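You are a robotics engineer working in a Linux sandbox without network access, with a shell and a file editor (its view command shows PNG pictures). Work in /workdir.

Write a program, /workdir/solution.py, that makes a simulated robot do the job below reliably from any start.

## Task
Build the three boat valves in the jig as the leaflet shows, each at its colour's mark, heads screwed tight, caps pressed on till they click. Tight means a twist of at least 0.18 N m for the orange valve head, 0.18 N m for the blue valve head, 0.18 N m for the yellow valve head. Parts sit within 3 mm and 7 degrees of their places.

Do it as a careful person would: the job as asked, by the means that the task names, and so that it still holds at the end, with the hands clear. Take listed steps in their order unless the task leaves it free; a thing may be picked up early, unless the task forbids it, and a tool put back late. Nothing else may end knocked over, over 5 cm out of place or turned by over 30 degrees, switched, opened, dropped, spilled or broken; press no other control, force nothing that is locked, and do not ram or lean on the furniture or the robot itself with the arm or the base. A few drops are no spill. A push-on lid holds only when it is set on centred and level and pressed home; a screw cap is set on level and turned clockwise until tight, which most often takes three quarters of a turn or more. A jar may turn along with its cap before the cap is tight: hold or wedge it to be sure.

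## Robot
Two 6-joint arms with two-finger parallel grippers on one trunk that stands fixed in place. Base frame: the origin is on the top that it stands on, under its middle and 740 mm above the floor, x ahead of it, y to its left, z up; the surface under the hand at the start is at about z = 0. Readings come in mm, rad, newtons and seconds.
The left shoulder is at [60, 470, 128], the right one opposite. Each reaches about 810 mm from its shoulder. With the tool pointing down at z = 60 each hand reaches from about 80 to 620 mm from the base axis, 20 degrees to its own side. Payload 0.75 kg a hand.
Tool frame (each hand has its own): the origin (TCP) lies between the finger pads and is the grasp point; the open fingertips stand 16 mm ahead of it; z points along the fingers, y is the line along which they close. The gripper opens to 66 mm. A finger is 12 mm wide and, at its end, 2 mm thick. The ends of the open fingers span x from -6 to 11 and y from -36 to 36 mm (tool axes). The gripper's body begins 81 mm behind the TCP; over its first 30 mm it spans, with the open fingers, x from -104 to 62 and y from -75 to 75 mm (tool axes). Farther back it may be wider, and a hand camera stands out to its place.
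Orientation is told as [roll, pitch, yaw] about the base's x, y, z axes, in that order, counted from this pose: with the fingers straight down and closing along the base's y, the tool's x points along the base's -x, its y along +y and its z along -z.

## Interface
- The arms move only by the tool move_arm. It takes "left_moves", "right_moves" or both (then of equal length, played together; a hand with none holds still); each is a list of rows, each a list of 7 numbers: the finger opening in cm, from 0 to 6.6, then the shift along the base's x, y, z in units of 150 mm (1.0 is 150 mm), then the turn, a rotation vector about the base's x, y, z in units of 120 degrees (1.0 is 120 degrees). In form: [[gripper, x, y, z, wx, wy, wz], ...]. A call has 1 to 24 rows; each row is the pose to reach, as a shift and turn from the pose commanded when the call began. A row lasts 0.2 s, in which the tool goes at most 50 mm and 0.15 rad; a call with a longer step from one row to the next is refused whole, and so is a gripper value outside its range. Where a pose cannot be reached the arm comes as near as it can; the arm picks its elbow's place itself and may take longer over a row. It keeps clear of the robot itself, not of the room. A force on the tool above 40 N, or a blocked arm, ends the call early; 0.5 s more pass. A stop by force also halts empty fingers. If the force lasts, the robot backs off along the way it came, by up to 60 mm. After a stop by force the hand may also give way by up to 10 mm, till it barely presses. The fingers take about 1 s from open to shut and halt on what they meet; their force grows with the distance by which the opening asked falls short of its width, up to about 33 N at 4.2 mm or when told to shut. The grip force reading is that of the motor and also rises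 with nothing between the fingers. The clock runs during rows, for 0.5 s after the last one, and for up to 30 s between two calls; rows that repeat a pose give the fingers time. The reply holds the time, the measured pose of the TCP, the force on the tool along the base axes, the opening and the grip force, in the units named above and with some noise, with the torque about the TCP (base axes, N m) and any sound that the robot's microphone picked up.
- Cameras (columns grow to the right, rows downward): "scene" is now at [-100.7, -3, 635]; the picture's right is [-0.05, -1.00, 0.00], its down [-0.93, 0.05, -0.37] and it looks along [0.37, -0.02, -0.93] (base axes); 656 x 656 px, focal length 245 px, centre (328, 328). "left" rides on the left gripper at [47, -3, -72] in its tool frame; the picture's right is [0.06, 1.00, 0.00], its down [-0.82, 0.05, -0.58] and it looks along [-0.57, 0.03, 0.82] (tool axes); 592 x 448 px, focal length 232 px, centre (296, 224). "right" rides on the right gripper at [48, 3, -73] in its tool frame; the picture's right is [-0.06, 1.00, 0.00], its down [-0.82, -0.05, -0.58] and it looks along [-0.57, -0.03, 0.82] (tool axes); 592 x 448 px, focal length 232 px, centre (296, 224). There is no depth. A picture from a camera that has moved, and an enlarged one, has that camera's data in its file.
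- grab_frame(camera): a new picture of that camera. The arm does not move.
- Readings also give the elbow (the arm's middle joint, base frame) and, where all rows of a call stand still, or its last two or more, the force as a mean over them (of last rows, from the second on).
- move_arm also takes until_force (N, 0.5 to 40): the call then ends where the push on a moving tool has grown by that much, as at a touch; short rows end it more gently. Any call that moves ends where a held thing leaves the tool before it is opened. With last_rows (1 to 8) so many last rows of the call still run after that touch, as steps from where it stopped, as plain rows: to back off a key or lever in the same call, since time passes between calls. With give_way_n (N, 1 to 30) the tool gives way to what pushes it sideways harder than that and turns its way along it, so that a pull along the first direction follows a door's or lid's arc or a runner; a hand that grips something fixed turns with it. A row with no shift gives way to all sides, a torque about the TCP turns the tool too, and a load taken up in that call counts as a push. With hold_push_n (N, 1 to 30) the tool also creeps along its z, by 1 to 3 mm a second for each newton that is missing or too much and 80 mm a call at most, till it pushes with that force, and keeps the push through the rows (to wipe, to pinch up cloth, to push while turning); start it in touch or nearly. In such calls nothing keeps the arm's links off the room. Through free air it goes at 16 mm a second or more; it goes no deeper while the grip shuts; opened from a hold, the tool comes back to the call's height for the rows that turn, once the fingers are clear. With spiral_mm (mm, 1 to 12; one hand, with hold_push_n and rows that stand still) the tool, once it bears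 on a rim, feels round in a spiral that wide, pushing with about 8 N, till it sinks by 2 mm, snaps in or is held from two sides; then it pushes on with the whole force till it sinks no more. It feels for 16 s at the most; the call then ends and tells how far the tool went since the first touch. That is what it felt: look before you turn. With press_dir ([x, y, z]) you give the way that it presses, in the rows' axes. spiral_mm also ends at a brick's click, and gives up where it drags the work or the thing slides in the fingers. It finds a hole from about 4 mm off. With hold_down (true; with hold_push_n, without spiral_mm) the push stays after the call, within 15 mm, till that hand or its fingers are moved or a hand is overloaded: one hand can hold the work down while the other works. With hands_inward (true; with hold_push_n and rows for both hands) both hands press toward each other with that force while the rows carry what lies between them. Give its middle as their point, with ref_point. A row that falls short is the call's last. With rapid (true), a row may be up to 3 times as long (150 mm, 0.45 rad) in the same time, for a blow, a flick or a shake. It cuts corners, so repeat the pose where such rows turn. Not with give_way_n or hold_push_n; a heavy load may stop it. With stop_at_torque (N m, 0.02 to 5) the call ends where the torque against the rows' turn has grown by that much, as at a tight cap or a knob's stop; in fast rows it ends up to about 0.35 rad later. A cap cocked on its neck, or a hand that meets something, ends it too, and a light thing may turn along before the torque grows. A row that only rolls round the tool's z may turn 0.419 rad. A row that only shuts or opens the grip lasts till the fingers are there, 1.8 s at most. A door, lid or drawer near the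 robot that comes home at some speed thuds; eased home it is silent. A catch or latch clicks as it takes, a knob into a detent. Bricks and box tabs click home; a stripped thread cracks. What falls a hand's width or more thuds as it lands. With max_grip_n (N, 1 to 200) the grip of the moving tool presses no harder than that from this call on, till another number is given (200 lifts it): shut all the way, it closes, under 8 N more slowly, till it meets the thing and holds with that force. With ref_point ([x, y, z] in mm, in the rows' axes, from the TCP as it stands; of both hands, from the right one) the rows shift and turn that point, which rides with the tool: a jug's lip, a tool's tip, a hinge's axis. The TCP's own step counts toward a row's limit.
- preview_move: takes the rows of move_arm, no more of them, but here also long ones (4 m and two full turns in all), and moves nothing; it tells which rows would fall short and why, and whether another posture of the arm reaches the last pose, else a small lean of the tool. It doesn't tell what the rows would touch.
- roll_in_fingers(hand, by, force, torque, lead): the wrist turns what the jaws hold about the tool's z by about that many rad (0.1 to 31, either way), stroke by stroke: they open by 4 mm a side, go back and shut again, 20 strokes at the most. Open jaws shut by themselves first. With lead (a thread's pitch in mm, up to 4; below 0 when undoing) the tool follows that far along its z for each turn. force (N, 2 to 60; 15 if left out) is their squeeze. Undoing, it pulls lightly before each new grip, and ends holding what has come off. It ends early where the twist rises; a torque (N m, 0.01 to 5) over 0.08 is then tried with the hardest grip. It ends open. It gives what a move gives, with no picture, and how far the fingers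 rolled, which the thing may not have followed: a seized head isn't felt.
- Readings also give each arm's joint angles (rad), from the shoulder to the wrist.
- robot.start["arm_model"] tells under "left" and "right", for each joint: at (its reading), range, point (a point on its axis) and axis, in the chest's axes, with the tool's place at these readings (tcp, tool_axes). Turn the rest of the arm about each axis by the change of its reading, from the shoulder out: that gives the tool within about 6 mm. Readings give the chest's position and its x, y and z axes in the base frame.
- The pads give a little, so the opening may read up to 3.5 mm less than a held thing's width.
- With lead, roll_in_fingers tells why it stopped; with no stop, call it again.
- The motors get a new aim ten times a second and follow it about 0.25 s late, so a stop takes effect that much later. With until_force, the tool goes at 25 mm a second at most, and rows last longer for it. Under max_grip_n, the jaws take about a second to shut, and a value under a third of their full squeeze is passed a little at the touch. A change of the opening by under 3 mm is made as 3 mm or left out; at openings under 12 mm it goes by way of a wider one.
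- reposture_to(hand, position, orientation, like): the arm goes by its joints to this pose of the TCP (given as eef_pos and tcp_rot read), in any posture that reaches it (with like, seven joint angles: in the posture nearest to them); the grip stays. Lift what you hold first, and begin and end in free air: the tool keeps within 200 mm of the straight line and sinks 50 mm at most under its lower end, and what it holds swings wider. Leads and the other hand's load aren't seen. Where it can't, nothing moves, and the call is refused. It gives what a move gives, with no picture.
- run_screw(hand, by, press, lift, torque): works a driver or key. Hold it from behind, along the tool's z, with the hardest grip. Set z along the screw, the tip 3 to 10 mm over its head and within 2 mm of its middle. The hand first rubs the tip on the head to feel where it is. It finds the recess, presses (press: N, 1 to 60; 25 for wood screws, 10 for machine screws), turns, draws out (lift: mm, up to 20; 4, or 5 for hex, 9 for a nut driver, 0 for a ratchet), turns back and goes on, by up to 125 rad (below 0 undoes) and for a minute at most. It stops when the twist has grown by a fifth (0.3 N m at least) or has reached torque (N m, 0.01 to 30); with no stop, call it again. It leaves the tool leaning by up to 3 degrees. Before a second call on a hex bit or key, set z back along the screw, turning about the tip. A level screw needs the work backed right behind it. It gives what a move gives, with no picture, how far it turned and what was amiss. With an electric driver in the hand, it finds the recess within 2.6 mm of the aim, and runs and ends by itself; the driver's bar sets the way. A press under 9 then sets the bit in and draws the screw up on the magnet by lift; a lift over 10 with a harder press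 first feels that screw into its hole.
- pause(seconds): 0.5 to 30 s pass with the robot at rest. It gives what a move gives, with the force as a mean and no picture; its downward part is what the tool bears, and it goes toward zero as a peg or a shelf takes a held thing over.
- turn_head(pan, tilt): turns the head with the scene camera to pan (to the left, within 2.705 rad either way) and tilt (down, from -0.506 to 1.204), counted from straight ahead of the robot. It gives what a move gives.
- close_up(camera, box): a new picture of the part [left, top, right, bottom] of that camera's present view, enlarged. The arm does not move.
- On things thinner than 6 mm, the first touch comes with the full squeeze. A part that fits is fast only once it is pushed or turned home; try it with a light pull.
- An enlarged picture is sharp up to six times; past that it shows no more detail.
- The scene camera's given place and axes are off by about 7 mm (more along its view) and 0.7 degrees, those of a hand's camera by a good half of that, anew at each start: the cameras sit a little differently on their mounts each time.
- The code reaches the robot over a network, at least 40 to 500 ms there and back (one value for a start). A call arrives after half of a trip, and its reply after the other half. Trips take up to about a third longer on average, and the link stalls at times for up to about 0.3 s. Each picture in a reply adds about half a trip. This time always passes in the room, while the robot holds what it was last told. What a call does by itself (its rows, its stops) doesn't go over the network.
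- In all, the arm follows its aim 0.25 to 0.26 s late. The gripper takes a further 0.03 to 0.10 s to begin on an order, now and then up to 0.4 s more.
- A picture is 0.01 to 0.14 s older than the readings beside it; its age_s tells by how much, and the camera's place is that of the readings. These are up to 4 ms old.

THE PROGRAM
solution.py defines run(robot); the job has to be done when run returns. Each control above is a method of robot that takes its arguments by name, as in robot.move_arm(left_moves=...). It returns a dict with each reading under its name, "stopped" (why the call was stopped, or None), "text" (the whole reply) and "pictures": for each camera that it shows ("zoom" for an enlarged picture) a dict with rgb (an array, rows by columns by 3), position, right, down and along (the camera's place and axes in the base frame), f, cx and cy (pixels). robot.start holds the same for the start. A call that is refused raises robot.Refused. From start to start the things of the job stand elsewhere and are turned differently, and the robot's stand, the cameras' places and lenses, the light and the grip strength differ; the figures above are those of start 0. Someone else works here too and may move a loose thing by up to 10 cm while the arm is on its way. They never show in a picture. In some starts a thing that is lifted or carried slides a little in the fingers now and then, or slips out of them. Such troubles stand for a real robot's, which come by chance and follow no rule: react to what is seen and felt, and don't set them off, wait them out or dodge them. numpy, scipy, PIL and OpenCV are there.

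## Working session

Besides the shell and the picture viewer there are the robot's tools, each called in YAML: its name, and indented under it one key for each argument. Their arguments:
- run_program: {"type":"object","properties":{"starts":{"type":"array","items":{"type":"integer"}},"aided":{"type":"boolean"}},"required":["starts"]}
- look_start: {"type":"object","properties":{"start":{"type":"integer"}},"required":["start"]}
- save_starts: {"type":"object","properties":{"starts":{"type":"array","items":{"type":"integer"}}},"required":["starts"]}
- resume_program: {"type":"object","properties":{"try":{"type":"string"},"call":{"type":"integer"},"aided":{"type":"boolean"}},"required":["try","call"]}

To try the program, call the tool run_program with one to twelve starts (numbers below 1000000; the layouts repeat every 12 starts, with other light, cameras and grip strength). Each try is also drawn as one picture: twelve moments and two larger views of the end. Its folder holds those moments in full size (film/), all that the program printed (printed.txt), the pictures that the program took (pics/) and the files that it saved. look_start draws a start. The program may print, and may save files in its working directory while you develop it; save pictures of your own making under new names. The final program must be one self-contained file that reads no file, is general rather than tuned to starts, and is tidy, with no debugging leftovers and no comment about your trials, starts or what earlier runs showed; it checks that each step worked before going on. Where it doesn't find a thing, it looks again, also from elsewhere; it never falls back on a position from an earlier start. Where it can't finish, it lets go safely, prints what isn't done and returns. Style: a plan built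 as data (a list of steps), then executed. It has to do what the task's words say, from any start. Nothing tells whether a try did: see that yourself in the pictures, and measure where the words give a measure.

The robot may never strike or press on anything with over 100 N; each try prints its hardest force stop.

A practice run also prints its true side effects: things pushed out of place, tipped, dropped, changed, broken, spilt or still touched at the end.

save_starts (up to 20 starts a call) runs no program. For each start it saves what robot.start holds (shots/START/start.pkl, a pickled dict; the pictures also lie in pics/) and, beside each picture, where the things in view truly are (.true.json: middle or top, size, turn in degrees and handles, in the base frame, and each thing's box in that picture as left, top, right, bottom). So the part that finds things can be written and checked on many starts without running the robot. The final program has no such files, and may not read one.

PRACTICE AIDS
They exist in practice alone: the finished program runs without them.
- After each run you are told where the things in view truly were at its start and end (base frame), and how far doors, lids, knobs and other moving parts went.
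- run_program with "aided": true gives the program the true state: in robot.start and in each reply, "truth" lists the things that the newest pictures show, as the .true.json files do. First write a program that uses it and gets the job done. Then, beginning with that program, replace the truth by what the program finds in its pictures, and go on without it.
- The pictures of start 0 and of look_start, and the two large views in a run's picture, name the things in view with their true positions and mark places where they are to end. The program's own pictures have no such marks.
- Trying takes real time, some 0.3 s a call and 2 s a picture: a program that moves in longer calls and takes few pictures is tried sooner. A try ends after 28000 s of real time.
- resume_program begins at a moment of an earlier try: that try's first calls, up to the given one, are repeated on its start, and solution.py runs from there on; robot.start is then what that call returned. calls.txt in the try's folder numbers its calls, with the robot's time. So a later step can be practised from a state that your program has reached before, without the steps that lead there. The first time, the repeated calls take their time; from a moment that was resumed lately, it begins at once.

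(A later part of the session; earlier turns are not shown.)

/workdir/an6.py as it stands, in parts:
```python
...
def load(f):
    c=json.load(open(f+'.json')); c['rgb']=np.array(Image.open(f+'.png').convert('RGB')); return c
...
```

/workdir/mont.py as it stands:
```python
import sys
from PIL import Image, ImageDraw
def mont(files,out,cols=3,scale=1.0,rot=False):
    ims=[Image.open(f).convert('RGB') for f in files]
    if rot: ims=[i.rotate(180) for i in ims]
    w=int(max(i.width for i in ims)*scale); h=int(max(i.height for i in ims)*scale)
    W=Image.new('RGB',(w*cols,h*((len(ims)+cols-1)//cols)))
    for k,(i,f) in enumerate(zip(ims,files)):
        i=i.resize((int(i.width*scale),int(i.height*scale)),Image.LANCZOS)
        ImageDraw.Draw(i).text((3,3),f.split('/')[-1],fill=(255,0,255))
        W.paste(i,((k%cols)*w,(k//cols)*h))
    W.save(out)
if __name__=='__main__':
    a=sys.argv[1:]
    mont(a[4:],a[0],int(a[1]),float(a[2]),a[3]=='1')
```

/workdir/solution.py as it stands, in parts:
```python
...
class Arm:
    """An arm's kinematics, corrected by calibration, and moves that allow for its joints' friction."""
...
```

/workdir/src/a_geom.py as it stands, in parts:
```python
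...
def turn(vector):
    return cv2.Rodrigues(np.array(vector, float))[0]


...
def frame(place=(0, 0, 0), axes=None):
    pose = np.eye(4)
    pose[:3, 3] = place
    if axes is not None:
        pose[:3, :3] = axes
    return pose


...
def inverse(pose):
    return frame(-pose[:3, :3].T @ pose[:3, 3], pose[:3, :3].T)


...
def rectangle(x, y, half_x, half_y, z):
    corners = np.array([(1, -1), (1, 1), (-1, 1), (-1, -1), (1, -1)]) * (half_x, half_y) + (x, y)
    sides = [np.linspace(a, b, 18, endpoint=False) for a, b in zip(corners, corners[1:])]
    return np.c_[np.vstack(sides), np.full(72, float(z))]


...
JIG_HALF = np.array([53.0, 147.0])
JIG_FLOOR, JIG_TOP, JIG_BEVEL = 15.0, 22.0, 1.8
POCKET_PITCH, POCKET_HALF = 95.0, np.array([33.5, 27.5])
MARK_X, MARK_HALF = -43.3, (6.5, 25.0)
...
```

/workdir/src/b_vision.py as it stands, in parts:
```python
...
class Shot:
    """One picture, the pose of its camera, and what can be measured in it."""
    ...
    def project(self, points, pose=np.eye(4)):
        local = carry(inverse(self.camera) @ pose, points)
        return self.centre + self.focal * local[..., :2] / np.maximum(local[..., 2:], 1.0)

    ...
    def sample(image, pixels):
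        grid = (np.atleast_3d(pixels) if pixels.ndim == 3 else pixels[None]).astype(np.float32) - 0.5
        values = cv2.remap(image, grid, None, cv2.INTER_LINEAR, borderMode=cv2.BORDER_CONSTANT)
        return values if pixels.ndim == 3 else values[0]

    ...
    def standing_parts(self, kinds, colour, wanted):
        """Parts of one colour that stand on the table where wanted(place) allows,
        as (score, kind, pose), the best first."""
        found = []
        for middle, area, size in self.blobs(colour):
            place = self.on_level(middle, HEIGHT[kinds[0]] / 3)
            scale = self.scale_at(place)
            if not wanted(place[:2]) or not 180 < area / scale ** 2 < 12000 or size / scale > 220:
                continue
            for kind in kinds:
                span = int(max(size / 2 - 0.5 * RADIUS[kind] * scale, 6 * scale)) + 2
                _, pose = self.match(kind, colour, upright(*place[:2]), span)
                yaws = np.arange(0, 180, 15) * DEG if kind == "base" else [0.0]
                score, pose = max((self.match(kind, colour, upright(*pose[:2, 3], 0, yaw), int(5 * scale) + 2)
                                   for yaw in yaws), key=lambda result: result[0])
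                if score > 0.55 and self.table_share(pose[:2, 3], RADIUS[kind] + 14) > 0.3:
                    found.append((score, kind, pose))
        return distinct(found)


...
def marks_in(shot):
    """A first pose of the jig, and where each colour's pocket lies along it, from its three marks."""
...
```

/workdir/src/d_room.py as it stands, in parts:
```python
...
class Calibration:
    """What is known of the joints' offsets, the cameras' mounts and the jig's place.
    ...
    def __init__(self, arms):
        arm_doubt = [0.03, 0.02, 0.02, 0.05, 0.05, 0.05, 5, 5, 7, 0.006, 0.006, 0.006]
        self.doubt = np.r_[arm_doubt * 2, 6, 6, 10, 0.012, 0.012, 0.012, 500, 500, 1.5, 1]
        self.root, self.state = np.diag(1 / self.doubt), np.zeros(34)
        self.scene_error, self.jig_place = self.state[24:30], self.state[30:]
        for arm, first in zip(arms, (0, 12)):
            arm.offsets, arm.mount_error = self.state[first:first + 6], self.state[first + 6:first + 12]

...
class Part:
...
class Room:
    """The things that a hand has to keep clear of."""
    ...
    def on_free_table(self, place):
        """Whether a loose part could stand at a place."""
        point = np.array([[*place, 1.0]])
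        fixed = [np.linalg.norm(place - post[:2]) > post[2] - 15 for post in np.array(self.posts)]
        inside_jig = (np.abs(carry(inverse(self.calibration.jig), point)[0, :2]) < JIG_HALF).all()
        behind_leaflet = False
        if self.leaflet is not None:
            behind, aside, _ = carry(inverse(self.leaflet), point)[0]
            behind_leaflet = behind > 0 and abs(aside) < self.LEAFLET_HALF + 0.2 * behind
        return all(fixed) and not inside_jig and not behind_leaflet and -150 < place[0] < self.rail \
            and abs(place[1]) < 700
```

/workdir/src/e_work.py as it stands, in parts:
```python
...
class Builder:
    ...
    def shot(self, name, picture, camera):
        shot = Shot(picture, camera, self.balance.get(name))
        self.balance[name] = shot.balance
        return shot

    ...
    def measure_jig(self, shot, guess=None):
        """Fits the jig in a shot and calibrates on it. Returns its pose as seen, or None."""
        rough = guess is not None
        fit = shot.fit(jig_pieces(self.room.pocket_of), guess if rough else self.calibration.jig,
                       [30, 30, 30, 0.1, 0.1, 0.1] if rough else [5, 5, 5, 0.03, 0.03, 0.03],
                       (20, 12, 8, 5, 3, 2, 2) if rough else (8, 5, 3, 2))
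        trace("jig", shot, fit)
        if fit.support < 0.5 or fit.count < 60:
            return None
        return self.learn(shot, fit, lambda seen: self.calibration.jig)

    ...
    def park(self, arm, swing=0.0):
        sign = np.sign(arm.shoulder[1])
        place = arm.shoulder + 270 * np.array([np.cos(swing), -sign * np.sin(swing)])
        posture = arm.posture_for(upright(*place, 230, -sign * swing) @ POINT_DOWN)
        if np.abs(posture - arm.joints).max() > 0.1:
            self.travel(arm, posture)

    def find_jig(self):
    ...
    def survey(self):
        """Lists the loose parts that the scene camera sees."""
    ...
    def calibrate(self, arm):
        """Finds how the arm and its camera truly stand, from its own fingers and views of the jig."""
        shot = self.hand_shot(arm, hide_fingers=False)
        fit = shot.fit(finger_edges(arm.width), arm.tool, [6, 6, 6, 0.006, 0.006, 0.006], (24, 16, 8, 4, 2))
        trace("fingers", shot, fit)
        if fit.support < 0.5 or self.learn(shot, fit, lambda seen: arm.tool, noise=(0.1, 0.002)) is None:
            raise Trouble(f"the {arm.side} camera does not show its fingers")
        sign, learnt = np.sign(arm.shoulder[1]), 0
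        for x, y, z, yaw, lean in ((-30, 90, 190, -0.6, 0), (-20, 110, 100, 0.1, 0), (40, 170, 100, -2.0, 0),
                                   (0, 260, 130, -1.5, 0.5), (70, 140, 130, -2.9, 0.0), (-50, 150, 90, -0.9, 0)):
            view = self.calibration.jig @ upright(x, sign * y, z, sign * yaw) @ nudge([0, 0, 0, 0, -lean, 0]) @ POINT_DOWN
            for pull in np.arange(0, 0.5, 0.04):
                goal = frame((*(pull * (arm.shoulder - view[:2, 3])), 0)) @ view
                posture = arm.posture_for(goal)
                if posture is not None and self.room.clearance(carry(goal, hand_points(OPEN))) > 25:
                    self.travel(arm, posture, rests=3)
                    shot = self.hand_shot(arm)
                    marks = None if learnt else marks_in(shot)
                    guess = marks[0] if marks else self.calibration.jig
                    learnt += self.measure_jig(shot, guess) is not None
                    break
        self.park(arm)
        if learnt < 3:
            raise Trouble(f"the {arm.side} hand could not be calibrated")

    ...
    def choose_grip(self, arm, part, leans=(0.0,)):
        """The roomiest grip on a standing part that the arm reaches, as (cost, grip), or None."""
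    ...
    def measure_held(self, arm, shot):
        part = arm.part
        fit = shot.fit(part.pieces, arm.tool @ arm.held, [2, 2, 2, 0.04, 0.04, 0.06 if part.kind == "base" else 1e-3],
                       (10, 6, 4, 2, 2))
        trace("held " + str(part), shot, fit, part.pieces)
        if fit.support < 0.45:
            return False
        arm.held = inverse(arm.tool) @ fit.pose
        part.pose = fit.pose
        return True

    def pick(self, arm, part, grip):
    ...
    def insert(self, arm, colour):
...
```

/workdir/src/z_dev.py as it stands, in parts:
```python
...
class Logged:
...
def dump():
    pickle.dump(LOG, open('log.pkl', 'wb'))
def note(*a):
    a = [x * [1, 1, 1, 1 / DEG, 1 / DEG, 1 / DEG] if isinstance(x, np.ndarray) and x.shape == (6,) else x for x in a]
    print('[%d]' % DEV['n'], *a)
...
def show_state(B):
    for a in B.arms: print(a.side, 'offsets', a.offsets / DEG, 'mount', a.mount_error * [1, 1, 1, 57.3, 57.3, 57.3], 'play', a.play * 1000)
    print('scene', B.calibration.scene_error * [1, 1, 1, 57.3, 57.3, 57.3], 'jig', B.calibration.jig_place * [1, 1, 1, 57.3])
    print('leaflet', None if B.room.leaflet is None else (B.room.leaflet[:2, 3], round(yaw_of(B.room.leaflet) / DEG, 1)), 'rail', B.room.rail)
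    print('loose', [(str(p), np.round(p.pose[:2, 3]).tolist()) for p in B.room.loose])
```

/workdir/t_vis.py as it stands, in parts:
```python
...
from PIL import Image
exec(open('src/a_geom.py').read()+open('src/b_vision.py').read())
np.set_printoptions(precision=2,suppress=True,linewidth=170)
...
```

run_program:
  starts: [1]
  aided: true

```text
start 1: the program ran to its end; ended at 112 s after 66 calls; force stops 0; side effects: none; picture: runs/008_start1/film.png
truly, at the start (base frame, mm): orange valve base middle [181.0, 94.0, 17.0], turned 12.0 degrees; white poppet middle [413.0, 131.0, 13.0], turned -43.0 degrees; black seal middle [360.0, 285.0, 4.0], turned 55.0 degrees; blue valve base middle [532.0, 446.0, 17.0], turned 129.0 degrees; white poppet middle [431.0, 204.0, 13.0], turned -2.0 degrees; black seal middle [375.0, 47.0, 4.0], turned -4.0 degrees; yellow valve base middle [227.0, 264.0, 17.0], turned 141.0 degrees; white poppet middle [343.0, 401.0, 13.0], turned -50.0 degrees; black seal middle [265.0, 361.0, 4.0], turned -143.0 degrees; orange valve head middle [381.0, -145.0, 14.0], turned -168.0 degrees; orange dust cap middle [251.0, -276.0, 8.0], turned 128.0 degrees; blue valve head middle [112.0, -260.0, 14.0], turned 113.0 degrees; blue dust cap middle [320.0, -331.0, 8.0], turned 118.0 degrees; yellow valve head middle [168.0, -182.0, 14.0], turned -100.0 degrees; yellow dust cap middle [159.0, -347.0, 8.0], turned -61.0 degrees; leaflet middle [630.0, -6.0, 133.0], turned -91.0 degrees
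truly, at the end (base frame, mm): orange valve base middle [270.0, 95.0, 30.0], turned -90.0 degrees; white poppet middle [413.0, 131.0, 13.0], turned -43.0 degrees; black seal middle [360.0, 285.0, 4.0], turned 55.0 degrees; blue valve base middle [532.0, 446.0, 17.0], turned 129.0 degrees; white poppet middle [431.0, 204.0, 13.0], turned -2.0 degrees; black seal middle [375.0, 47.0, 4.0], turned -4.0 degrees; yellow valve base middle [227.0, 264.0, 17.0], turned 141.0 degrees; white poppet middle [343.0, 401.0, 13.0], turned -50.0 degrees; black seal middle [265.0, 361.0, 4.0], turned -143.0 degrees; orange valve head middle [381.0, -145.0, 14.0], turned -168.0 degrees; orange dust cap middle [251.0, -276.0, 8.0], turned 128.0 degrees; blue valve head middle [112.0, -260.0, 14.0], turned 113.0 degrees; blue dust cap middle [320.0, -331.0, 8.0], turned 118.0 degrees; yellow valve head middle [168.0, -182.0, 14.0], turned -100.0 degrees; yellow dust cap middle [159.0, -347.0, 8.0], turned -61.0 degrees
18] play [ 3.  11.   6.   2.2  1.5  1.5]
scene [-0.37  3.09 -2.49 -0.15  0.25  0.48] jig [268.05   3.35  -1.53   1.06]
leaflet (array([538.48,  10.  ]), np.float64(0.6)) rail 755.0
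loose [('orange base', [179.0, 95.0]), ('blue base', [522.0, 453.0]), ('blue cap', [324.0, -326.0]), ('blue head', [116.0, -258.0]), ('white poppet', [409.0, 137.0]), ('yellow base', [221.0, 267.0]), ('orange cap', [255.0, -273.0]), ('yellow head', [170.0, -179.0]), ('yellow cap', [164.0, -345.0]), ('white poppet', [334.0, 405.0]), ('orange head', [382.0, -139.0]), ('white poppet', [426.0, 211.0]), ('black seal', [371.0, 53.0]), ('black seal', [353.0, 290.0]), ('black seal', [257.0, 362.0]), ('white poppet', [58.0, 706.0])]
[45] #16 orange base sup 0.83 n 194 [178.36  95.04  -0.32] yaw 12.7 tilt 0.4 TRUE [181.0, 94.0, 17.0] yaw 12.0 tilt 0 err [-2.77  0.99 -0.32]
[47] #17 orange base sup 0.82 n 238 [177.92  94.53  -0.72] yaw 12.9 tilt 0.3 TRUE [181.0, 94.0, 17.0] yaw 12.0 tilt 0 err [-3.15  0.51 -0.72]
[49] at grip [ 0.12  0.29  0.45 -0.06 -0.03 -0.09]
[50] gripped 34.0 24.5
[52] #18 held orange base sup 0.87 n 229 [177.59  94.86  47.76] yaw 13.0 tilt 0.3 TRUE [181.0, 94.0, 65.0] yaw 12.0 tilt 0 err [-3.51  0.85 -0.24]
[52] held change [-0.03  0.18 -0.11 -0.08 -0.43  0.05] 34.0
[55] #19 held orange base sup 0.78 n 231 [266.98  97.04  35.08] yaw -89.3 tilt 1.3 TRUE [271.0, 95.0, 52.0] yaw -90.0 tilt 1 err [-3.7   2.24  0.07]
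[55] held change [-0.22  0.    0.74 -1.27 -0.48 -0.33]
[55] #20 jig sup 0.90 n 191 [268.07   2.64  -1.86] yaw 1.4 tilt 1.6 
[55] jig off [ 0.08 -0.2  -1.22 -0.63  1.31  0.25]
[56] lower 12.0 [ 0.75 -1.11 -0.27  0.09 -0.41  0.13] [ 0.7 -0.6  1. ]
[57] lower 8.0 [-0.35  0.28 -0.02  0.08  0.36  0.15] [ 0.6 -0.1  1.6]
[58] lower 3.0 [ 0.19 -0.25  0.03  0.12 -0.35 -0.21] [ 0.5 -0.9  2.5]
[59] lower -1.5 [-0.47 -0.24 -2.8  -0.08 -0.06 -0.3 ] [-0.5  0.2  9.3]
[62] #21 placed orange base sup 0.87 n 212 [266.45  97.17  12.8 ] yaw -88.9 tilt 0.2 TRUE [270.0, 95.0, 30.0] yaw -90.0 tilt 0 err [-3.57  2.22 -0.2 ]
[62] placed off [ 0.47 -0.81  0.87 -0.14 -0.07 -0.25]
[66] #22 match sup 0.19 n 0 [ 53.51 710.93   0.  ] yaw -0.0 tilt 0.0 
Traceback (most recent call last):
  File "solution.py", line 1146, in run
    B.pick(L, part, B.choose_grip(L, part)[1]); B.insert(L, 'orange')
    ~~~~~~^^^^^^^^^^^^^^^^^^^^^^^^^^^^^^^^^^^^
  File "solution.py", line 1013, in pick
    raise Trouble(f"the {part} is not where it was")
<run_path>.Trouble: the white poppet is not where it was
```

```bash
cd /workdir && head -32 runs/008_start1/printed.txt | cut -c1-250; python3 mont.py pics/m.png 3 1 0 runs/008_start1/t00{3,4,5,6,7,8}.jpg runs/008_start1/t0{17,20,22}.jpg; python3 - <<'E'
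import pickle
L=pickle.load(open('/workdir/runs/008_start1/log.pkl','rb'))
print(L[51]['reply']['truth'][:2]); print(L[49]['reply']['text'][:900]); print([ (d['n'],'truth' in d['reply']) for d in L[44:56]])
E
```

```text
[5] #1 jig sup 0.98 n 321 [273.61   6.22  -1.12] yaw 1.7 tilt 0.1 
left offsets [0. 0. 0. 0. 0. 0.] mount [0. 0. 0. 0. 0. 0.] play [ 3.  11.   6.   2.2  1.5  1.5]
right offsets [0. 0. 0. 0. 0. 0.] mount [ 0. -0. -0.  0.  0.  0.] play [ 3.  11.   6.   2.2  1.5  1.5]
scene [-0.   -0.32 -1.55 -0.07  0.05 -0.03] jig [272.28   5.59  -0.04   1.66]
leaflet (array([538.48,  10.  ]), np.float64(0.6)) rail 755.0
loose [('orange base', [183.0, 97.0]), ('blue base', [523.0, 459.0]), ('blue cap', [333.0, -324.0]), ('blue head', [123.0, -258.0]), ('orange cap', [263.0, -271.0]), ('yellow base', [223.0, 269.0]), ('yellow cap', [173.0, -344.0]), ('yellow head', [1
[9] #2 fingers sup 1.00 n 64 [323.16 469.61 238.74] yaw 0.1 tilt 179.9 
[11] #3 jig sup 0.48 n 309 [274.48  13.51   3.2 ] yaw 2.4 tilt 4.7 
[13] #4 jig sup 0.39 n 391 [273.48   6.53  -2.99] yaw 3.1 tilt 3.8 
[16] #5 jig sup 0.38 n 332 [277.49   2.85   4.55] yaw 2.1 tilt 3.7 
[18] #6 jig sup 0.77 n 189 [293.79  -5.9    6.41] yaw 3.5 tilt 2.7 
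[20] #7 jig sup 0.86 n 167 [268.77  -4.47   1.45] yaw 1.9 tilt 1.7 
[23] #8 jig sup 0.90 n 336 [270.92   4.6   -1.23] yaw 1.6 tilt 0.5 
[25] #9 fingers sup 1.00 n 64 [ 328.22 -472.34  229.69] yaw -0.2 tilt 179.2 
[27] #10 jig sup 0.97 n 291 [282.29  -9.14  -3.62] yaw -1.0 tilt 2.4 
[29] #11 jig sup 0.96 n 379 [267.96   2.23  -1.39] yaw 1.5 tilt 0.4 
[32] #12 jig sup 0.88 n 302 [267.74  -0.09  -1.2 ] yaw 1.1 tilt 0.5 
[34] #13 jig sup 0.98 n 189 [262.91   2.18  -3.24] yaw 1.0 tilt 0.3 
[36] #14 jig sup 0.71 n 168 [269.03   2.91   1.54] yaw 0.9 tilt 1.1 
[39] #15 jig sup 0.94 n 298 [267.3    2.88  -1.18] yaw 1.0 tilt 0.8 
left offsets [-1.52  0.14  0.14  0.19  3.89 -2.72] mount [ 0.12  0.07  9.18 -0.07  0.08  0.03] play [ 3.  11.   6.   2.2  1.5  1.5]
right offsets [-0.29 -0.04 -0.15  2.61 -0.57 -2.54] mount [ 1.36  1.85 -4.18 -0.16 -0.06 -0.18] play [ 3.  11.   6.   2.2  1.5  1.5]
scene [-0.37  3.09 -2.49 -0.15  0.25  0.48] jig [268.05   3.35  -1.53   1.06]
leaflet (array([538.48,  10.  ]), np.float64(0.6)) rail 755.0
loose [('orange base', [179.0, 95.0]), ('blue base', [522.0, 453.0]), ('blue cap', [324.0, -326.0]), ('blue head', [116.0, -258.0]), ('white poppet', [409.0, 137.0]), ('yellow base', [221.0, 267.0]), ('orange cap', [255.0, -273.0]), ('yellow head', [
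[45] #16 orange base sup 0.83 n 194 [178.36  95.04  -0.32] yaw 12.7 tilt 0.4 TRUE [181.0, 94.0, 17.0] yaw 12.0 tilt 0 err [-2.77  0.99 -0.32]
[47] #17 orange base sup 0.82 n 238 [177.92  94.53  -0.72] yaw 12.9 tilt 0.3 TRUE [181.0, 94.0, 17.0] yaw 12.0 tilt 0 err [-3.15  0.51 -0.72]
[49] at grip [ 0.12  0.29  0.45 -0.06 -0.03 -0.09]
[50] gripped 34.0 24.5
[52] #18 held orange base sup 0.87 n 229 [177.59  94.86  47.76] yaw 13.0 tilt 0.3 TRUE [181.0, 94.0, 65.0] yaw 12.0 tilt 0 err [-3.51  0.85 -0.24]
[52] held change [-0.03  0.18 -0.11 -0.08 -0.43  0.05] 34.0
[55] #19 held orange base sup 0.78 n 231 [266.98  97.04  35.08] yaw -89.3 tilt 1.3 TRUE [271.0, 95.0, 52.0] yaw -90.0 tilt 1 err [-3.7   2.24  0.07]
[{'name': 'orange valve base', 'centre': [181.0, 94.0, 65.0], 'size': [54.0, 66.0, 34.0], 'yaw': 12.0, 'tilt': 0, 'foot_top_z': [48.0, 82.0]}, {'name': 'white poppet', 'centre': [413.0, 131.0, 13.0], 'size': [24.0, 24.0, 26.0], 'yaw': -43.0, 'tilt': 0, 'foot_top_z': [0.0, 26.0]}]
time: 86.1
left_eef_pos: [173.9, 76.4, 39.0]
left_tcp_rot: [-0.052, -0.05, -0.457]
left_contact_force: [0.0, -0.6, 6.2]
left_mean force: [-0.23, -0.56, 4.74]
left_torque: [0.29, -0.08, 0.01]
left_grip_width: 34.0
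left_grip_force: 24.5
left_joint angles: [1.29, 0.288, 0.0, 1.848, -0.002, 0.935, 0.833]
left_elbow: [99.0, 332.9, 398.9]
right_eef_pos: [330.3, -479.6, 233.7]
right_tcp_rot: [-0.051, 0.0, -0.049]
right_contact_force: [0.8, -0.7, -0.9]
right_mean force: [0.54, 0.12, -1.02]
right_torque: [0.01, -0.03, -0.03]
right_grip_width: 66.0
right_grip_force: 0.2
right_joint angles: [0.003, -0.291, 0.0, 1.861, -0.051, 1.576, 0.051]
right_elbow: [31.1, -470.1, 432.1]
left joints allow a turn about the tool's z of: [3.84, -2.094]
chest position: [-0.1, -0.2, 128.1]
chest axes: [[1.0, 0.0, 0.0], [0.0, 1.0, 0.0], [0.0, 0.0, 1.0]]
head pan, tilt: [-0.002, 1.051]
[(45, True), (46, True), (47, True), (48, True), (49, True), (50, True), (51, True), (52, True), (53, True), (54, True), (55, True), (56, True)]
```

View /workdir/pics/m.png

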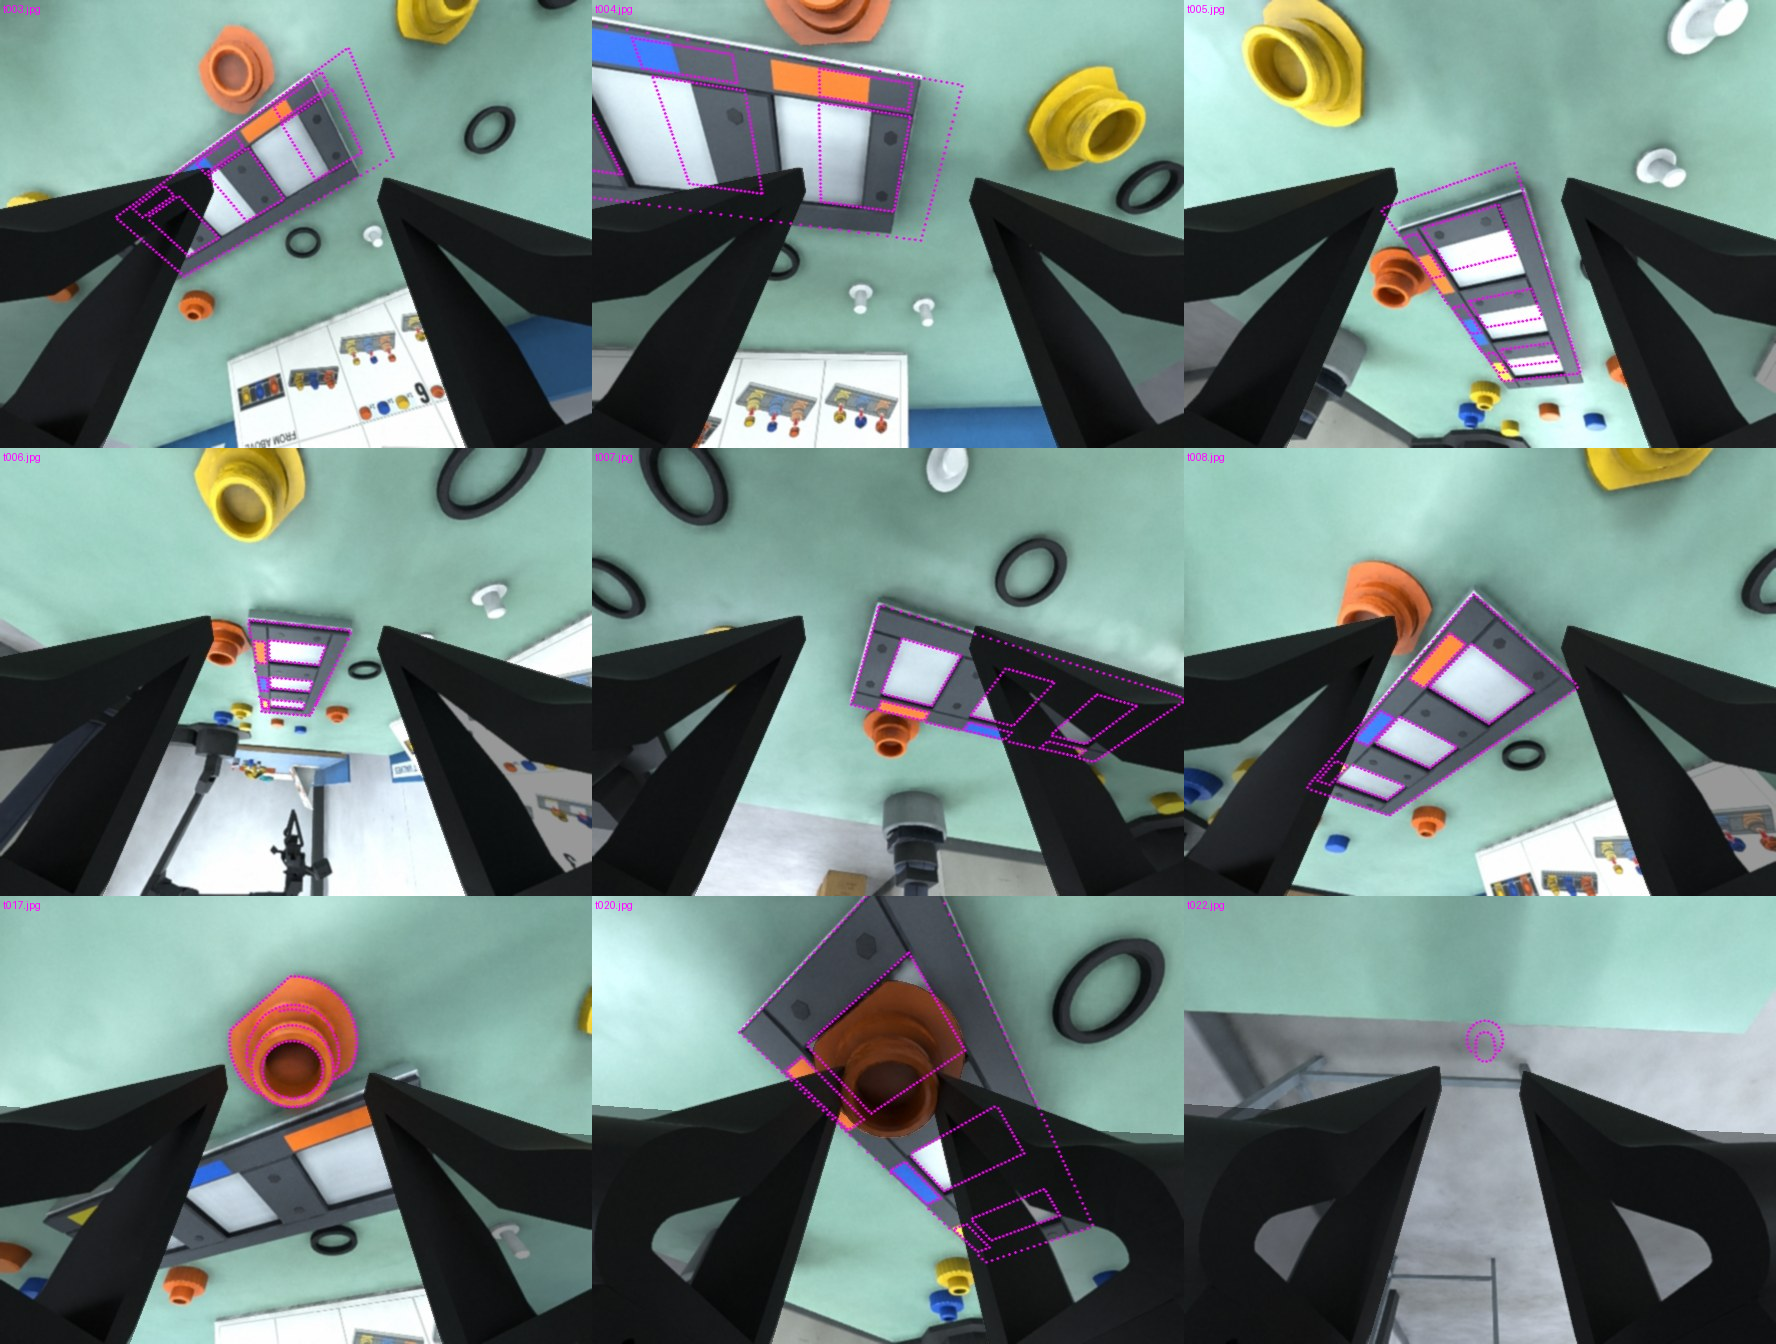

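```bash
cd /workdir && python3 - <<'E'
s=open('src/a_geom.py').read()
s=s.replace("JIG_FLOOR, JIG_TOP, JIG_BEVEL = 15.0, 22.0, 1.8","JIG_FLOOR, JIG_TOP, JIG_BEVEL = 13.0, 20.0, 1.8")
open('src/a_geom.py','w').write(s)
s=open('src/b_vision.py').read()
s=s.replace("RADIUS[kind] + 14) > 0.3:","RADIUS[kind] + 14) > 0.4:")
s+='''

def jig_near(shot, guess, pocket_of):
    """The jig's rough pose, where the camera may look up to 9 degrees off."""
    patches = {colour: rectangle(MARK_X, y, 3, 21, JIG_TOP)[::4] for colour, y in pocket_of.items()}
    patches["white"] = np.vstack([rectangle(0, y, 24, 19, JIG_FLOOR)[::4] for y in pocket_of.values()])
    patches["dark"] = rectangle(0, 0, 44, 140, JIG_TOP)
    patches["table"] = rectangle(0, 0, *(JIG_HALF + 12), 0)
    swings = np.arange(-0.16, 0.161, 0.0125)
    relative = inverse(shot.camera) @ guess
    poses = [shot.camera @ frame(axes=turn((a, b, 0))) @ relative for a in swings for b in swings]
    score = 0
    for colour, points in patches.items():
        pixels = np.array([shot.project(points, pose) for pose in poses])
        score = score + shot.sample((shot.masks[colour] - 0.4) * shot.clear, pixels).sum(1)
    return poses[np.argmax(score)]
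'''
open('src/b_vision.py','w').write(s)
s=open('src/d_room.py').read()
s=s.replace("500, 500, 1.5, 1]","500, 500, 0.4, 1]").replace("abs(place[1]) < 700","abs(place[1]) < 660")
open('src/d_room.py','w').write(s)
s=open('src/e_work.py').read()
s=s.replace("""                    marks = None if learnt else marks_in(shot)
                    guess = marks[0] if marks else self.calibration.jig
""","""                    guess = jig_near(shot, self.calibration.jig, self.room.pocket_of)
""")
s=s.replace("""[30, 30, 30, 0.1, 0.1, 0.1] if rough else [5, 5, 5, 0.03, 0.03, 0.03],
                       (20, 12, 8, 5, 3, 2, 2) if rough""","""[30, 30, 30, 0.1, 0.1, 0.1] if rough else [3, 3, 1, 0.003, 0.003, 0.005],
                       (14, 12, 8, 5, 3, 2, 2) if rough""")
s=s.replace("[2, 2, 2, 0.04, 0.04, 0.06 if","[2, 2, 1, 0.008, 0.008, 0.06 if")
open('src/e_work.py','w').write(s)
s=open('src/z_dev.py').read()
s+='''
def checkpoint(B):
    d = dict(arms=[{k: v for k, v in a.__dict__.items() if k not in ('robot', 'part', 'reply')} for a in B.arms],
             parts=[a.part and a.part.__dict__ for a in B.arms], state=B.calibration.state, root=B.calibration.root,
             loose=[p.__dict__ for p in B.room.loose], built={c: [p.__dict__ for p in v] for c, v in B.room.built.items()},
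             room={k: getattr(B.room, k) for k in ('pocket_of', 'leaflet', 'rail')}, balance=B.balance, n=DEV['n'], k=DEV['k'],
             last={k: v for k, v in DEV['robot'].last.items() if k != 'pictures'},
             over=dict(camera=B.overview.camera, focal=B.overview.focal, centre=B.overview.centre, size=B.overview.size))
    pickle.dump(d, open('ck_%d.pkl' % DEV['n'], 'wb')); note('checkpoint')
def restore(robot):
    import base64
    d = pickle.loads(base64.b64decode(CK)); B = Builder.__new__(Builder); B.robot = robot; B.arms = []
    def part(p):
        o = Part.__new__(Part); o.__dict__.update(p); return o
    for a, p in zip(d['arms'], d['parts']):
        A = Arm.__new__(Arm); A.__dict__.update(a); A.robot = robot; A.part = p and part(p); A.reply = d['last']; B.arms.append(A)
    B.calibration = Calibration(B.arms); B.calibration.state[:] = d['state']; B.calibration.root = d['root']
    B.room = Room(B.arms, B.calibration); B.room.__dict__.update(d['room']); B.room.loose = [part(p) for p in d['loose']]
    B.room.built = {c: [part(p) for p in v] for c, v in d['built'].items()}; B.balance = d['balance']
    B.overview = Shot.__new__(Shot); B.overview.__dict__.update(d['over']); DEV.update(n=d['n'], k=d['k'], B=B); robot.last = d['last']
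    return B
'''
open('src/z_dev.py','w').write(s)
E
cat > mk.sh <<'E'
# usage: mk.sh [exp file] [checkpoint]
cat src/[a-f]_*.py src/z_dev.py ${1:-exp.py} > solution.py
if [ -n "$2" ]; then echo "CK='$(base64 -w0 $2)'" >> solution.py; fi
python3 -c "import ast;ast.parse(open('solution.py').read())"
E
cat > exp.py <<'E'
def run(robot):
    robot = Logged(robot); B = DEV['B'] = Builder(robot); L, R = B.arms
    try:
        for a in B.arms: B.park(a)
        B.find_jig(); B.survey()
        for a in B.arms: B.calibrate(a)
        B.survey(); show_state(B)
        for kind, colour in (('base', 'blue'), ('poppet', 'white'), ('seal', 'black')):
            checkpoint(B)
            part = min((p for p in B.room.loose if (p.kind, p.colour) == (kind, colour)), key=lambda p: np.linalg.norm(p.pose[:2, 3] - L.shoulder))
            B.pick(L, part, B.choose_grip(L, part)[1]); B.insert(L, 'blue')
        B.park(L); checkpoint(B)
        show_state(B)
    except Exception: traceback.print_exc(file=__import__('sys').stdout)
    dump()
E
sh mk.sh
```

```text
(no output)
```

run_program:
  starts: [1]
  aided: true

```text
start 1: the program ran to its end; ended at 145 s after 91 calls; force stops 0; side effects: boat seal is still touched; picture: runs/009_start1/film.png
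truly, at the start (base frame, mm): orange valve base middle [181.0, 94.0, 17.0], turned 12.0 degrees; white poppet middle [413.0, 131.0, 13.0], turned -43.0 degrees; black seal middle [360.0, 285.0, 4.0], turned 55.0 degrees; blue valve base middle [532.0, 446.0, 17.0], turned 129.0 degrees; white poppet middle [431.0, 204.0, 13.0], turned -2.0 degrees; black seal middle [375.0, 47.0, 4.0], turned -4.0 degrees; yellow valve base middle [227.0, 264.0, 17.0], turned 141.0 degrees; white poppet middle [343.0, 401.0, 13.0], turned -50.0 degrees; black seal middle [265.0, 361.0, 4.0], turned -143.0 degrees; orange valve head middle [381.0, -145.0, 14.0], turned -168.0 degrees; orange dust cap middle [251.0, -276.0, 8.0], turned 128.0 degrees; blue valve head middle [112.0, -260.0, 14.0], turned 113.0 degrees; blue dust cap middle [320.0, -331.0, 8.0], turned 118.0 degrees; yellow valve head middle [168.0, -182.0, 14.0], turned -100.0 degrees; yellow dust cap middle [159.0, -347.0, 8.0], turned -61.0 degrees; leaflet middle [630.0, -6.0, 133.0], turned -91.0 degrees
truly, at the end (base frame, mm): orange valve base middle [181.0, 94.0, 17.0], turned 12.0 degrees; white poppet middle [413.0, 131.0, 13.0], turned -43.0 degrees; black seal middle [360.0, 285.0, 4.0], turned 55.0 degrees; blue valve base middle [269.0, 0.0, 30.0], turned 89.0 degrees; white poppet middle [431.0, 204.0, 13.0], turned -2.0 degrees; black seal middle [375.0, 47.0, 4.0], turned -4.0 degrees; yellow valve base middle [227.0, 264.0, 17.0], turned 141.0 degrees; white poppet middle [269.0, 0.0, 46.0], turned -112.0 degrees; black seal middle [268.0, 359.0, 56.0], turned -143.0 degrees; orange valve head middle [381.0, -145.0, 14.0], turned -168.0 degrees; orange dust cap middle [251.0, -276.0, 8.0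], turned 128.0 degrees; blue valve head middle [112.0, -260.0, 14.0], turned 113.0 degrees; blue dust cap middle [320.0, -331.0, 8.0], turned 118.0 degrees; yellow valve head middle [168.0, -182.0, 14.0], turned -100.0 degrees; yellow dust cap middle [159.0, -347.0, 8.0], turned -61.0 degrees
3  0.19  0.15 -0.07] [-0.2 -1.6  7.3]
[63] #21 placed blue base sup 0.77 n 206 [268.28   3.04  12.97] yaw 91.4 tilt 0.3 TRUE [270.0, 0.0, 30.0] yaw 90.0 tilt 0 err [-1.79  3.1  -0.03]
[63] placed off [ 0.68  0.28 -0.18 -0.22 -0.24  0.25]
[63] checkpoint
[65] #22 white poppet sup 0.90 n 42 [331.12 406.33   0.12] yaw -0.0 tilt 0.6 TRUE [343.0, 401.0, 13.0] yaw -50.0 tilt 0 err [-12.02   5.35   0.12]
[67] #23 white poppet sup 0.93 n 55 [331.92 406.05  -1.12] yaw 0.0 tilt 1.3 TRUE [343.0, 401.0, 13.0] yaw -50.0 tilt 0 err [-11.37   5.01  -1.12]
[69] at grip [ 0.26 -0.14 -0.47  0.01  0.15  0.13]
[70] gripped 10.8 14.9
[72] #24 held white poppet sup 0.94 n 35 [333.09 406.33  50.42] yaw 0.1 tilt 0.4 TRUE [344.0, 401.0, 64.0] yaw -50.0 tilt 0 err [-11.01   5.34  -0.58]
[72] held change [-0.17  0.03 -0.73  0.03 -0.15 -0.  ] 10.8
[75] #25 held white poppet sup 0.83 n 35 [270.44   4.03  60.06] yaw -58.7 tilt 0.1 TRUE [273.0, 1.0, 72.0] yaw -109.0 tilt 1 err [-2.56  3.    1.06]
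[75] held change [-0.11 -0.02  0.26 -0.    0.01  0.  ]
[75] #26 jig sup 1.00 n 165 [267.63   2.27   0.59] yaw 1.2 tilt 0.1 
[75] jig off [ 0.2  -0.5   0.12 -0.06  0.04  0.  ]
[76] lower 39.0 [ 0.24 -1.23 -1.85 -0.21  0.07  0.1 ] [ 0.8 -1.1  2.1]
[77] lower 35.0 [0.31 0.78 0.15 0.19 0.05 0.09] [-0.8 -0.7  2.2]
[78] lower 30.0 [ 0.6   0.55  0.32  0.15 -0.08  0.04] [ 1.4 -2.1  1. ]
[79] lower 18.5 [ 0.07 -0.02 -1.86  0.12  0.14  0.35] [-2.1  5.4  5.1]
[82] #27 placed white poppet sup 0.58 n 48 [266.83   3.04  34.34] yaw -58.8 tilt 0.3 TRUE [269.0, 0.0, 46.0] yaw -112.0 tilt 0 err [-2.15  3.1   1.34]
[82] placed off [-0.79  0.9   0.81 -0.27  0.06  0.  ]
[82] checkpoint
[84] #28 black seal sup 0.98 n 108 [255.18 363.6   -0.34] yaw -0.0 tilt 2.4 TRUE [265.0, 361.0, 4.0] yaw -143.0 tilt 0 err [-9.67  2.53 -0.34]
[86] #29 black seal sup 0.88 n 144 [255.27 363.23  -0.59] yaw -0.0 tilt 2.1 TRUE [265.0, 361.0, 4.0] yaw -143.0 tilt 0 err [-9.61  2.15 -0.59]
[88] at grip [-0.58 -0.02  0.23 -0.11  0.06 -0.07]
[89] gripped 27.6 5.3
[91] #30 held black seal sup 0.16 n 108 [258.58 361.81  50.83] yaw -0.2 tilt 0.6 TRUE [268.0, 359.0, 56.0] yaw -143.0 tilt 1 err [-9.45  2.84 -1.17]
Traceback (most recent call last):
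  File "solution.py", line 1183, in run
    B.pick(L, part, B.choose_grip(L, part)[1]); B.insert(L, 'blue')
    ~~~~~~^^^^^^^^^^^^^^^^^^^^^^^^^^^^^^^^^^^^
  File "solution.py", line 1044, in pick
    raise Trouble(f"the {part} is not in the hand")
<run_path>.Trouble: the black seal is not in the hand
```

```bash
cd /workdir && cut -c1-200 runs/009_start1/printed.txt
```

```text
[5] #1 jig sup 0.98 n 334 [273.59   6.22   0.87] yaw 1.7 tilt 0.1 
[9] #2 fingers sup 1.00 n 64 [322.6  469.51 238.78] yaw 0.1 tilt 179.9 
[11] #3 jig sup 1.00 n 256 [275.23 -23.72   9.12] yaw 2.2 tilt 4.2 
[13] #4 jig sup 0.95 n 376 [267.67   3.04  -0.29] yaw 1.8 tilt 0.2 
[16] #5 jig sup 0.68 n 320 [269.35   2.83   0.27] yaw 1.7 tilt 0.1 
[18] #6 jig sup 0.77 n 197 [269.58   2.4    1.61] yaw 1.2 tilt 0.4 
[20] #7 jig sup 0.91 n 177 [270.19   3.61   0.3 ] yaw 1.5 tilt 0.5 
[23] #8 jig sup 0.89 n 333 [270.56   3.25   0.29] yaw 1.5 tilt 0.6 
[25] #9 fingers sup 1.00 n 64 [ 328.72 -472.32  229.75] yaw -0.2 tilt 179.3 
[27] #10 jig sup 0.97 n 291 [282.42  -9.14  -1.85] yaw -1.0 tilt 2.4 
[29] #11 jig sup 0.97 n 386 [267.4    3.29  -0.35] yaw 1.5 tilt 0.4 
[32] #12 jig sup 0.88 n 302 [267.58   0.58  -0.12] yaw 1.2 tilt 0.7 
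[34] #13 jig sup 0.97 n 191 [263.07   2.4   -2.83] yaw 0.8 tilt 0.4 
[36] #14 jig sup 0.72 n 170 [268.63   2.83   2.63] yaw 0.8 tilt 1.1 
[39] #15 jig sup 0.92 n 297 [266.83   2.56   0.38] yaw 1.0 tilt 0.8 
left offsets [-1.51  0.14  0.16  0.28  3.86 -2.7 ] mount [ 0.41  0.27  9.16  0.09 -0.1  -0.01] play [ 3.  11.   6.   2.2  1.5  1.5]
right offsets [-0.24 -0.05 -0.04  2.61 -0.63 -2.48] mount [ 1.34  1.83 -4.17 -0.18 -0.05 -0.17] play [ 3.  11.   6.   2.2  1.5  1.5]
scene [-0.33  3.75 -2.3  -0.16  0.26  0.47] jig [267.55   3.25  -0.06   1.06]
leaflet (array([538.38,  10.  ]), np.float64(0.6)) rail 752.0
loose [('orange base', [178.0, 96.0]), ('blue base', [521.0, 453.0]), ('blue cap', [323.0, -326.0]), ('blue head', [115.0, -258.0]), ('yellow base', [220.0, 266.0]), ('white poppet', [408.0, 137.0]), 
[43] checkpoint
[45] #16 blue base sup 0.86 n 196 [519.31 458.11  -2.63] yaw 130.6 tilt 0.6 TRUE [532.0, 446.0, 17.0] yaw 129.0 tilt 0 err [-12.85  12.06  -2.63]
[47] #17 blue base sup 0.80 n 230 [519.17 458.17  -1.93] yaw 130.3 tilt 0.6 TRUE [532.0, 446.0, 17.0] yaw 129.0 tilt 0 err [-13.    12.09  -1.93]
[49] at grip [ 0.78 -0.31  1.55 -0.27 -0.21 -0.14]
[50] gripped 34.0 24.0
[52] #18 held blue base sup 0.78 n 223 [519.61 458.87  44.9 ] yaw 130.8 tilt 0.6 TRUE [533.0, 447.0, 63.0] yaw 130.0 tilt 0 err [-13.55  11.8   -1.1 ]
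[52] held change [-0.65 -0.81 -1.8  -0.65  0.41  0.28] 34.0
[56] #19 held blue base sup 0.80 n 222 [271.12   4.86  31.35] yaw 91.4 tilt 0.4 TRUE [273.0, 1.0, 48.0] yaw 90.0 tilt 1 err [-1.84  3.74  0.35]
[56] held change [ 0.07  0.03  0.1   0.26 -0.28  0.05]
[56] #20 jig sup 1.00 n 247 [268.43   3.29   0.1 ] yaw 1.0 tilt 0.1 
[56] jig off [ 0.34 -0.21 -0.2  -0.04  0.06 -0.02]
[57] lower 12.0 [ 0.46 -0.79  0.65 -0.18 -0.2  -0.56] [ 0.4 -0.8  1.3]
[58] lower 8.0 [-0.03 -0.43  1.26 -0.18 -0.09  0.23] [ 2.1 -2.1  0.7]
[59] lower 3.0 [-0.36  0.68 -1.65  0.15  0.05  0.24] [ 1.  -1.7  1.6]
[60] lower -1.5 [-0.1  -0.21 -1.53  0.19  0.15 -0.07] [-0.2 -1.6  7.3]
[63] #21 placed blue base sup 0.77 n 206 [268.28   3.04  12.97] yaw 91.4 tilt 0.3 TRUE [270.0, 0.0, 30.0] yaw 90.0 tilt 0 err [-1.79  3.1  -0.03]
[63] placed off [ 0.68  0.28 -0.18 -0.22 -0.24  0.25]
[63] checkpoint
[65] #22 white poppet sup 0.90 n 42 [331.12 406.33   0.12] yaw -0.0 tilt 0.6 TRUE [343.0, 401.0, 13.0] yaw -50.0 tilt 0 err [-12.02   5.35   0.12]
[67] #23 white poppet sup 0.93 n 55 [331.92 406.05  -1.12] yaw 0.0 tilt 1.3 TRUE [343.0, 401.0, 13.0] yaw -50.0 tilt 0 err [-11.37   5.01  -1.12]
[69] at grip [ 0.26 -0.14 -0.47  0.01  0.15  0.13]
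[70] gripped 10.8 14.9
[72] #24 held white poppet sup 0.94 n 35 [333.09 406.33  50.42] yaw 0.1 tilt 0.4 TRUE [344.0, 401.0, 64.0] yaw -50.0 tilt 0 err [-11.01   5.34  -0.58]
[72] held change [-0.17  0.03 -0.73  0.03 -0.15 -0.  ] 10.8
[75] #25 held white poppet sup 0.83 n 35 [270.44   4.03  60.06] yaw -58.7 tilt 0.1 TRUE [273.0, 1.0, 72.0] yaw -109.0 tilt 1 err [-2.56  3.    1.06]
[75] held change [-0.11 -0.02  0.26 -0.    0.01  0.  ]
[75] #26 jig sup 1.00 n 165 [267.63   2.27   0.59] yaw 1.2 tilt 0.1 
[75] jig off [ 0.2  -0.5   0.12 -0.06  0.04  0.  ]
[76] lower 39.0 [ 0.24 -1.23 -1.85 -0.21  0.07  0.1 ] [ 0.8 -1.1  2.1]
[77] lower 35.0 [0.31 0.78 0.15 0.19 0.05 0.09] [-0.8 -0.7  2.2]
[78] lower 30.0 [ 0.6   0.55  0.32  0.15 -0.08  0.04] [ 1.4 -2.1  1. ]
[79] lower 18.5 [ 0.07 -0.02 -1.86  0.12  0.14  0.35] [-2.1  5.4  5.1]
[82] #27 placed white poppet sup 0.58 n 48 [266.83   3.04  34.34] yaw -58.8 tilt 0.3 TRUE [269.0, 0.0, 46.0] yaw -112.0 tilt 0 err [-2.15  3.1   1.34]
[82] placed off [-0.79  0.9   0.81 -0.27  0.06  0.  ]
[82] checkpoint
[84] #28 black seal sup 0.98 n 108 [255.18 363.6   -0.34] yaw -0.0 tilt 2.4 TRUE [265.0, 361.0, 4.0] yaw -143.0 tilt 0 err [-9.67  2.53 -0.34]
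[86] #29 black seal sup 0.88 n 144 [255.27 363.23  -0.59] yaw -0.0 tilt 2.1 TRUE [265.0, 361.0, 4.0] yaw -143.0 tilt 0 err [-9.61  2.15 -0.59]
[88] at grip [-0.58 -0.02  0.23 -0.11  0.06 -0.07]
[89] gripped 27.6 5.3
[91] #30 held black seal sup 0.16 n 108 [258.58 361.81  50.83] yaw -0.2 tilt 0.6 TRUE [268.0, 359.0, 56.0] yaw -143.0 tilt 1 err [-9.45  2.84 -1.17]
Traceback (most recent call last):
  File "solution.py", line 1183, in run
    B.pick(L, part, B.choose_grip(L, part)[1]); B.insert(L, 'blue')
    ~~~~~~^^^^^^^^^^^^^^^^^^^^^^^^^^^^^^^^^^^^
  File "solution.py", line 1044, in pick
    raise Trouble(f"the {part} is not in the hand")
<run_path>.Trouble: the black seal is not in the hand
```

```bash
cd /workdir && ls runs/009_start1/pics | tail -4; python3 - <<'E'
from PIL import Image
import glob, numpy as np
fs=sorted(glob.glob('/workdir/runs/009_start1/pics/*left.png'))[-4:]
ims=[Image.open(f).crop((150,20,450,300)).resize((600,560),Image.LANCZOS) for f in (fs[0],fs[2],fs[3])]
Image.fromarray((255*(np.hstack(ims)/255)**0.6).astype(np.uint8)).save('/workdir/pics/m.png')
E
```

```text
106_left.json
106_left.png
112_left.json
112_left.png
```

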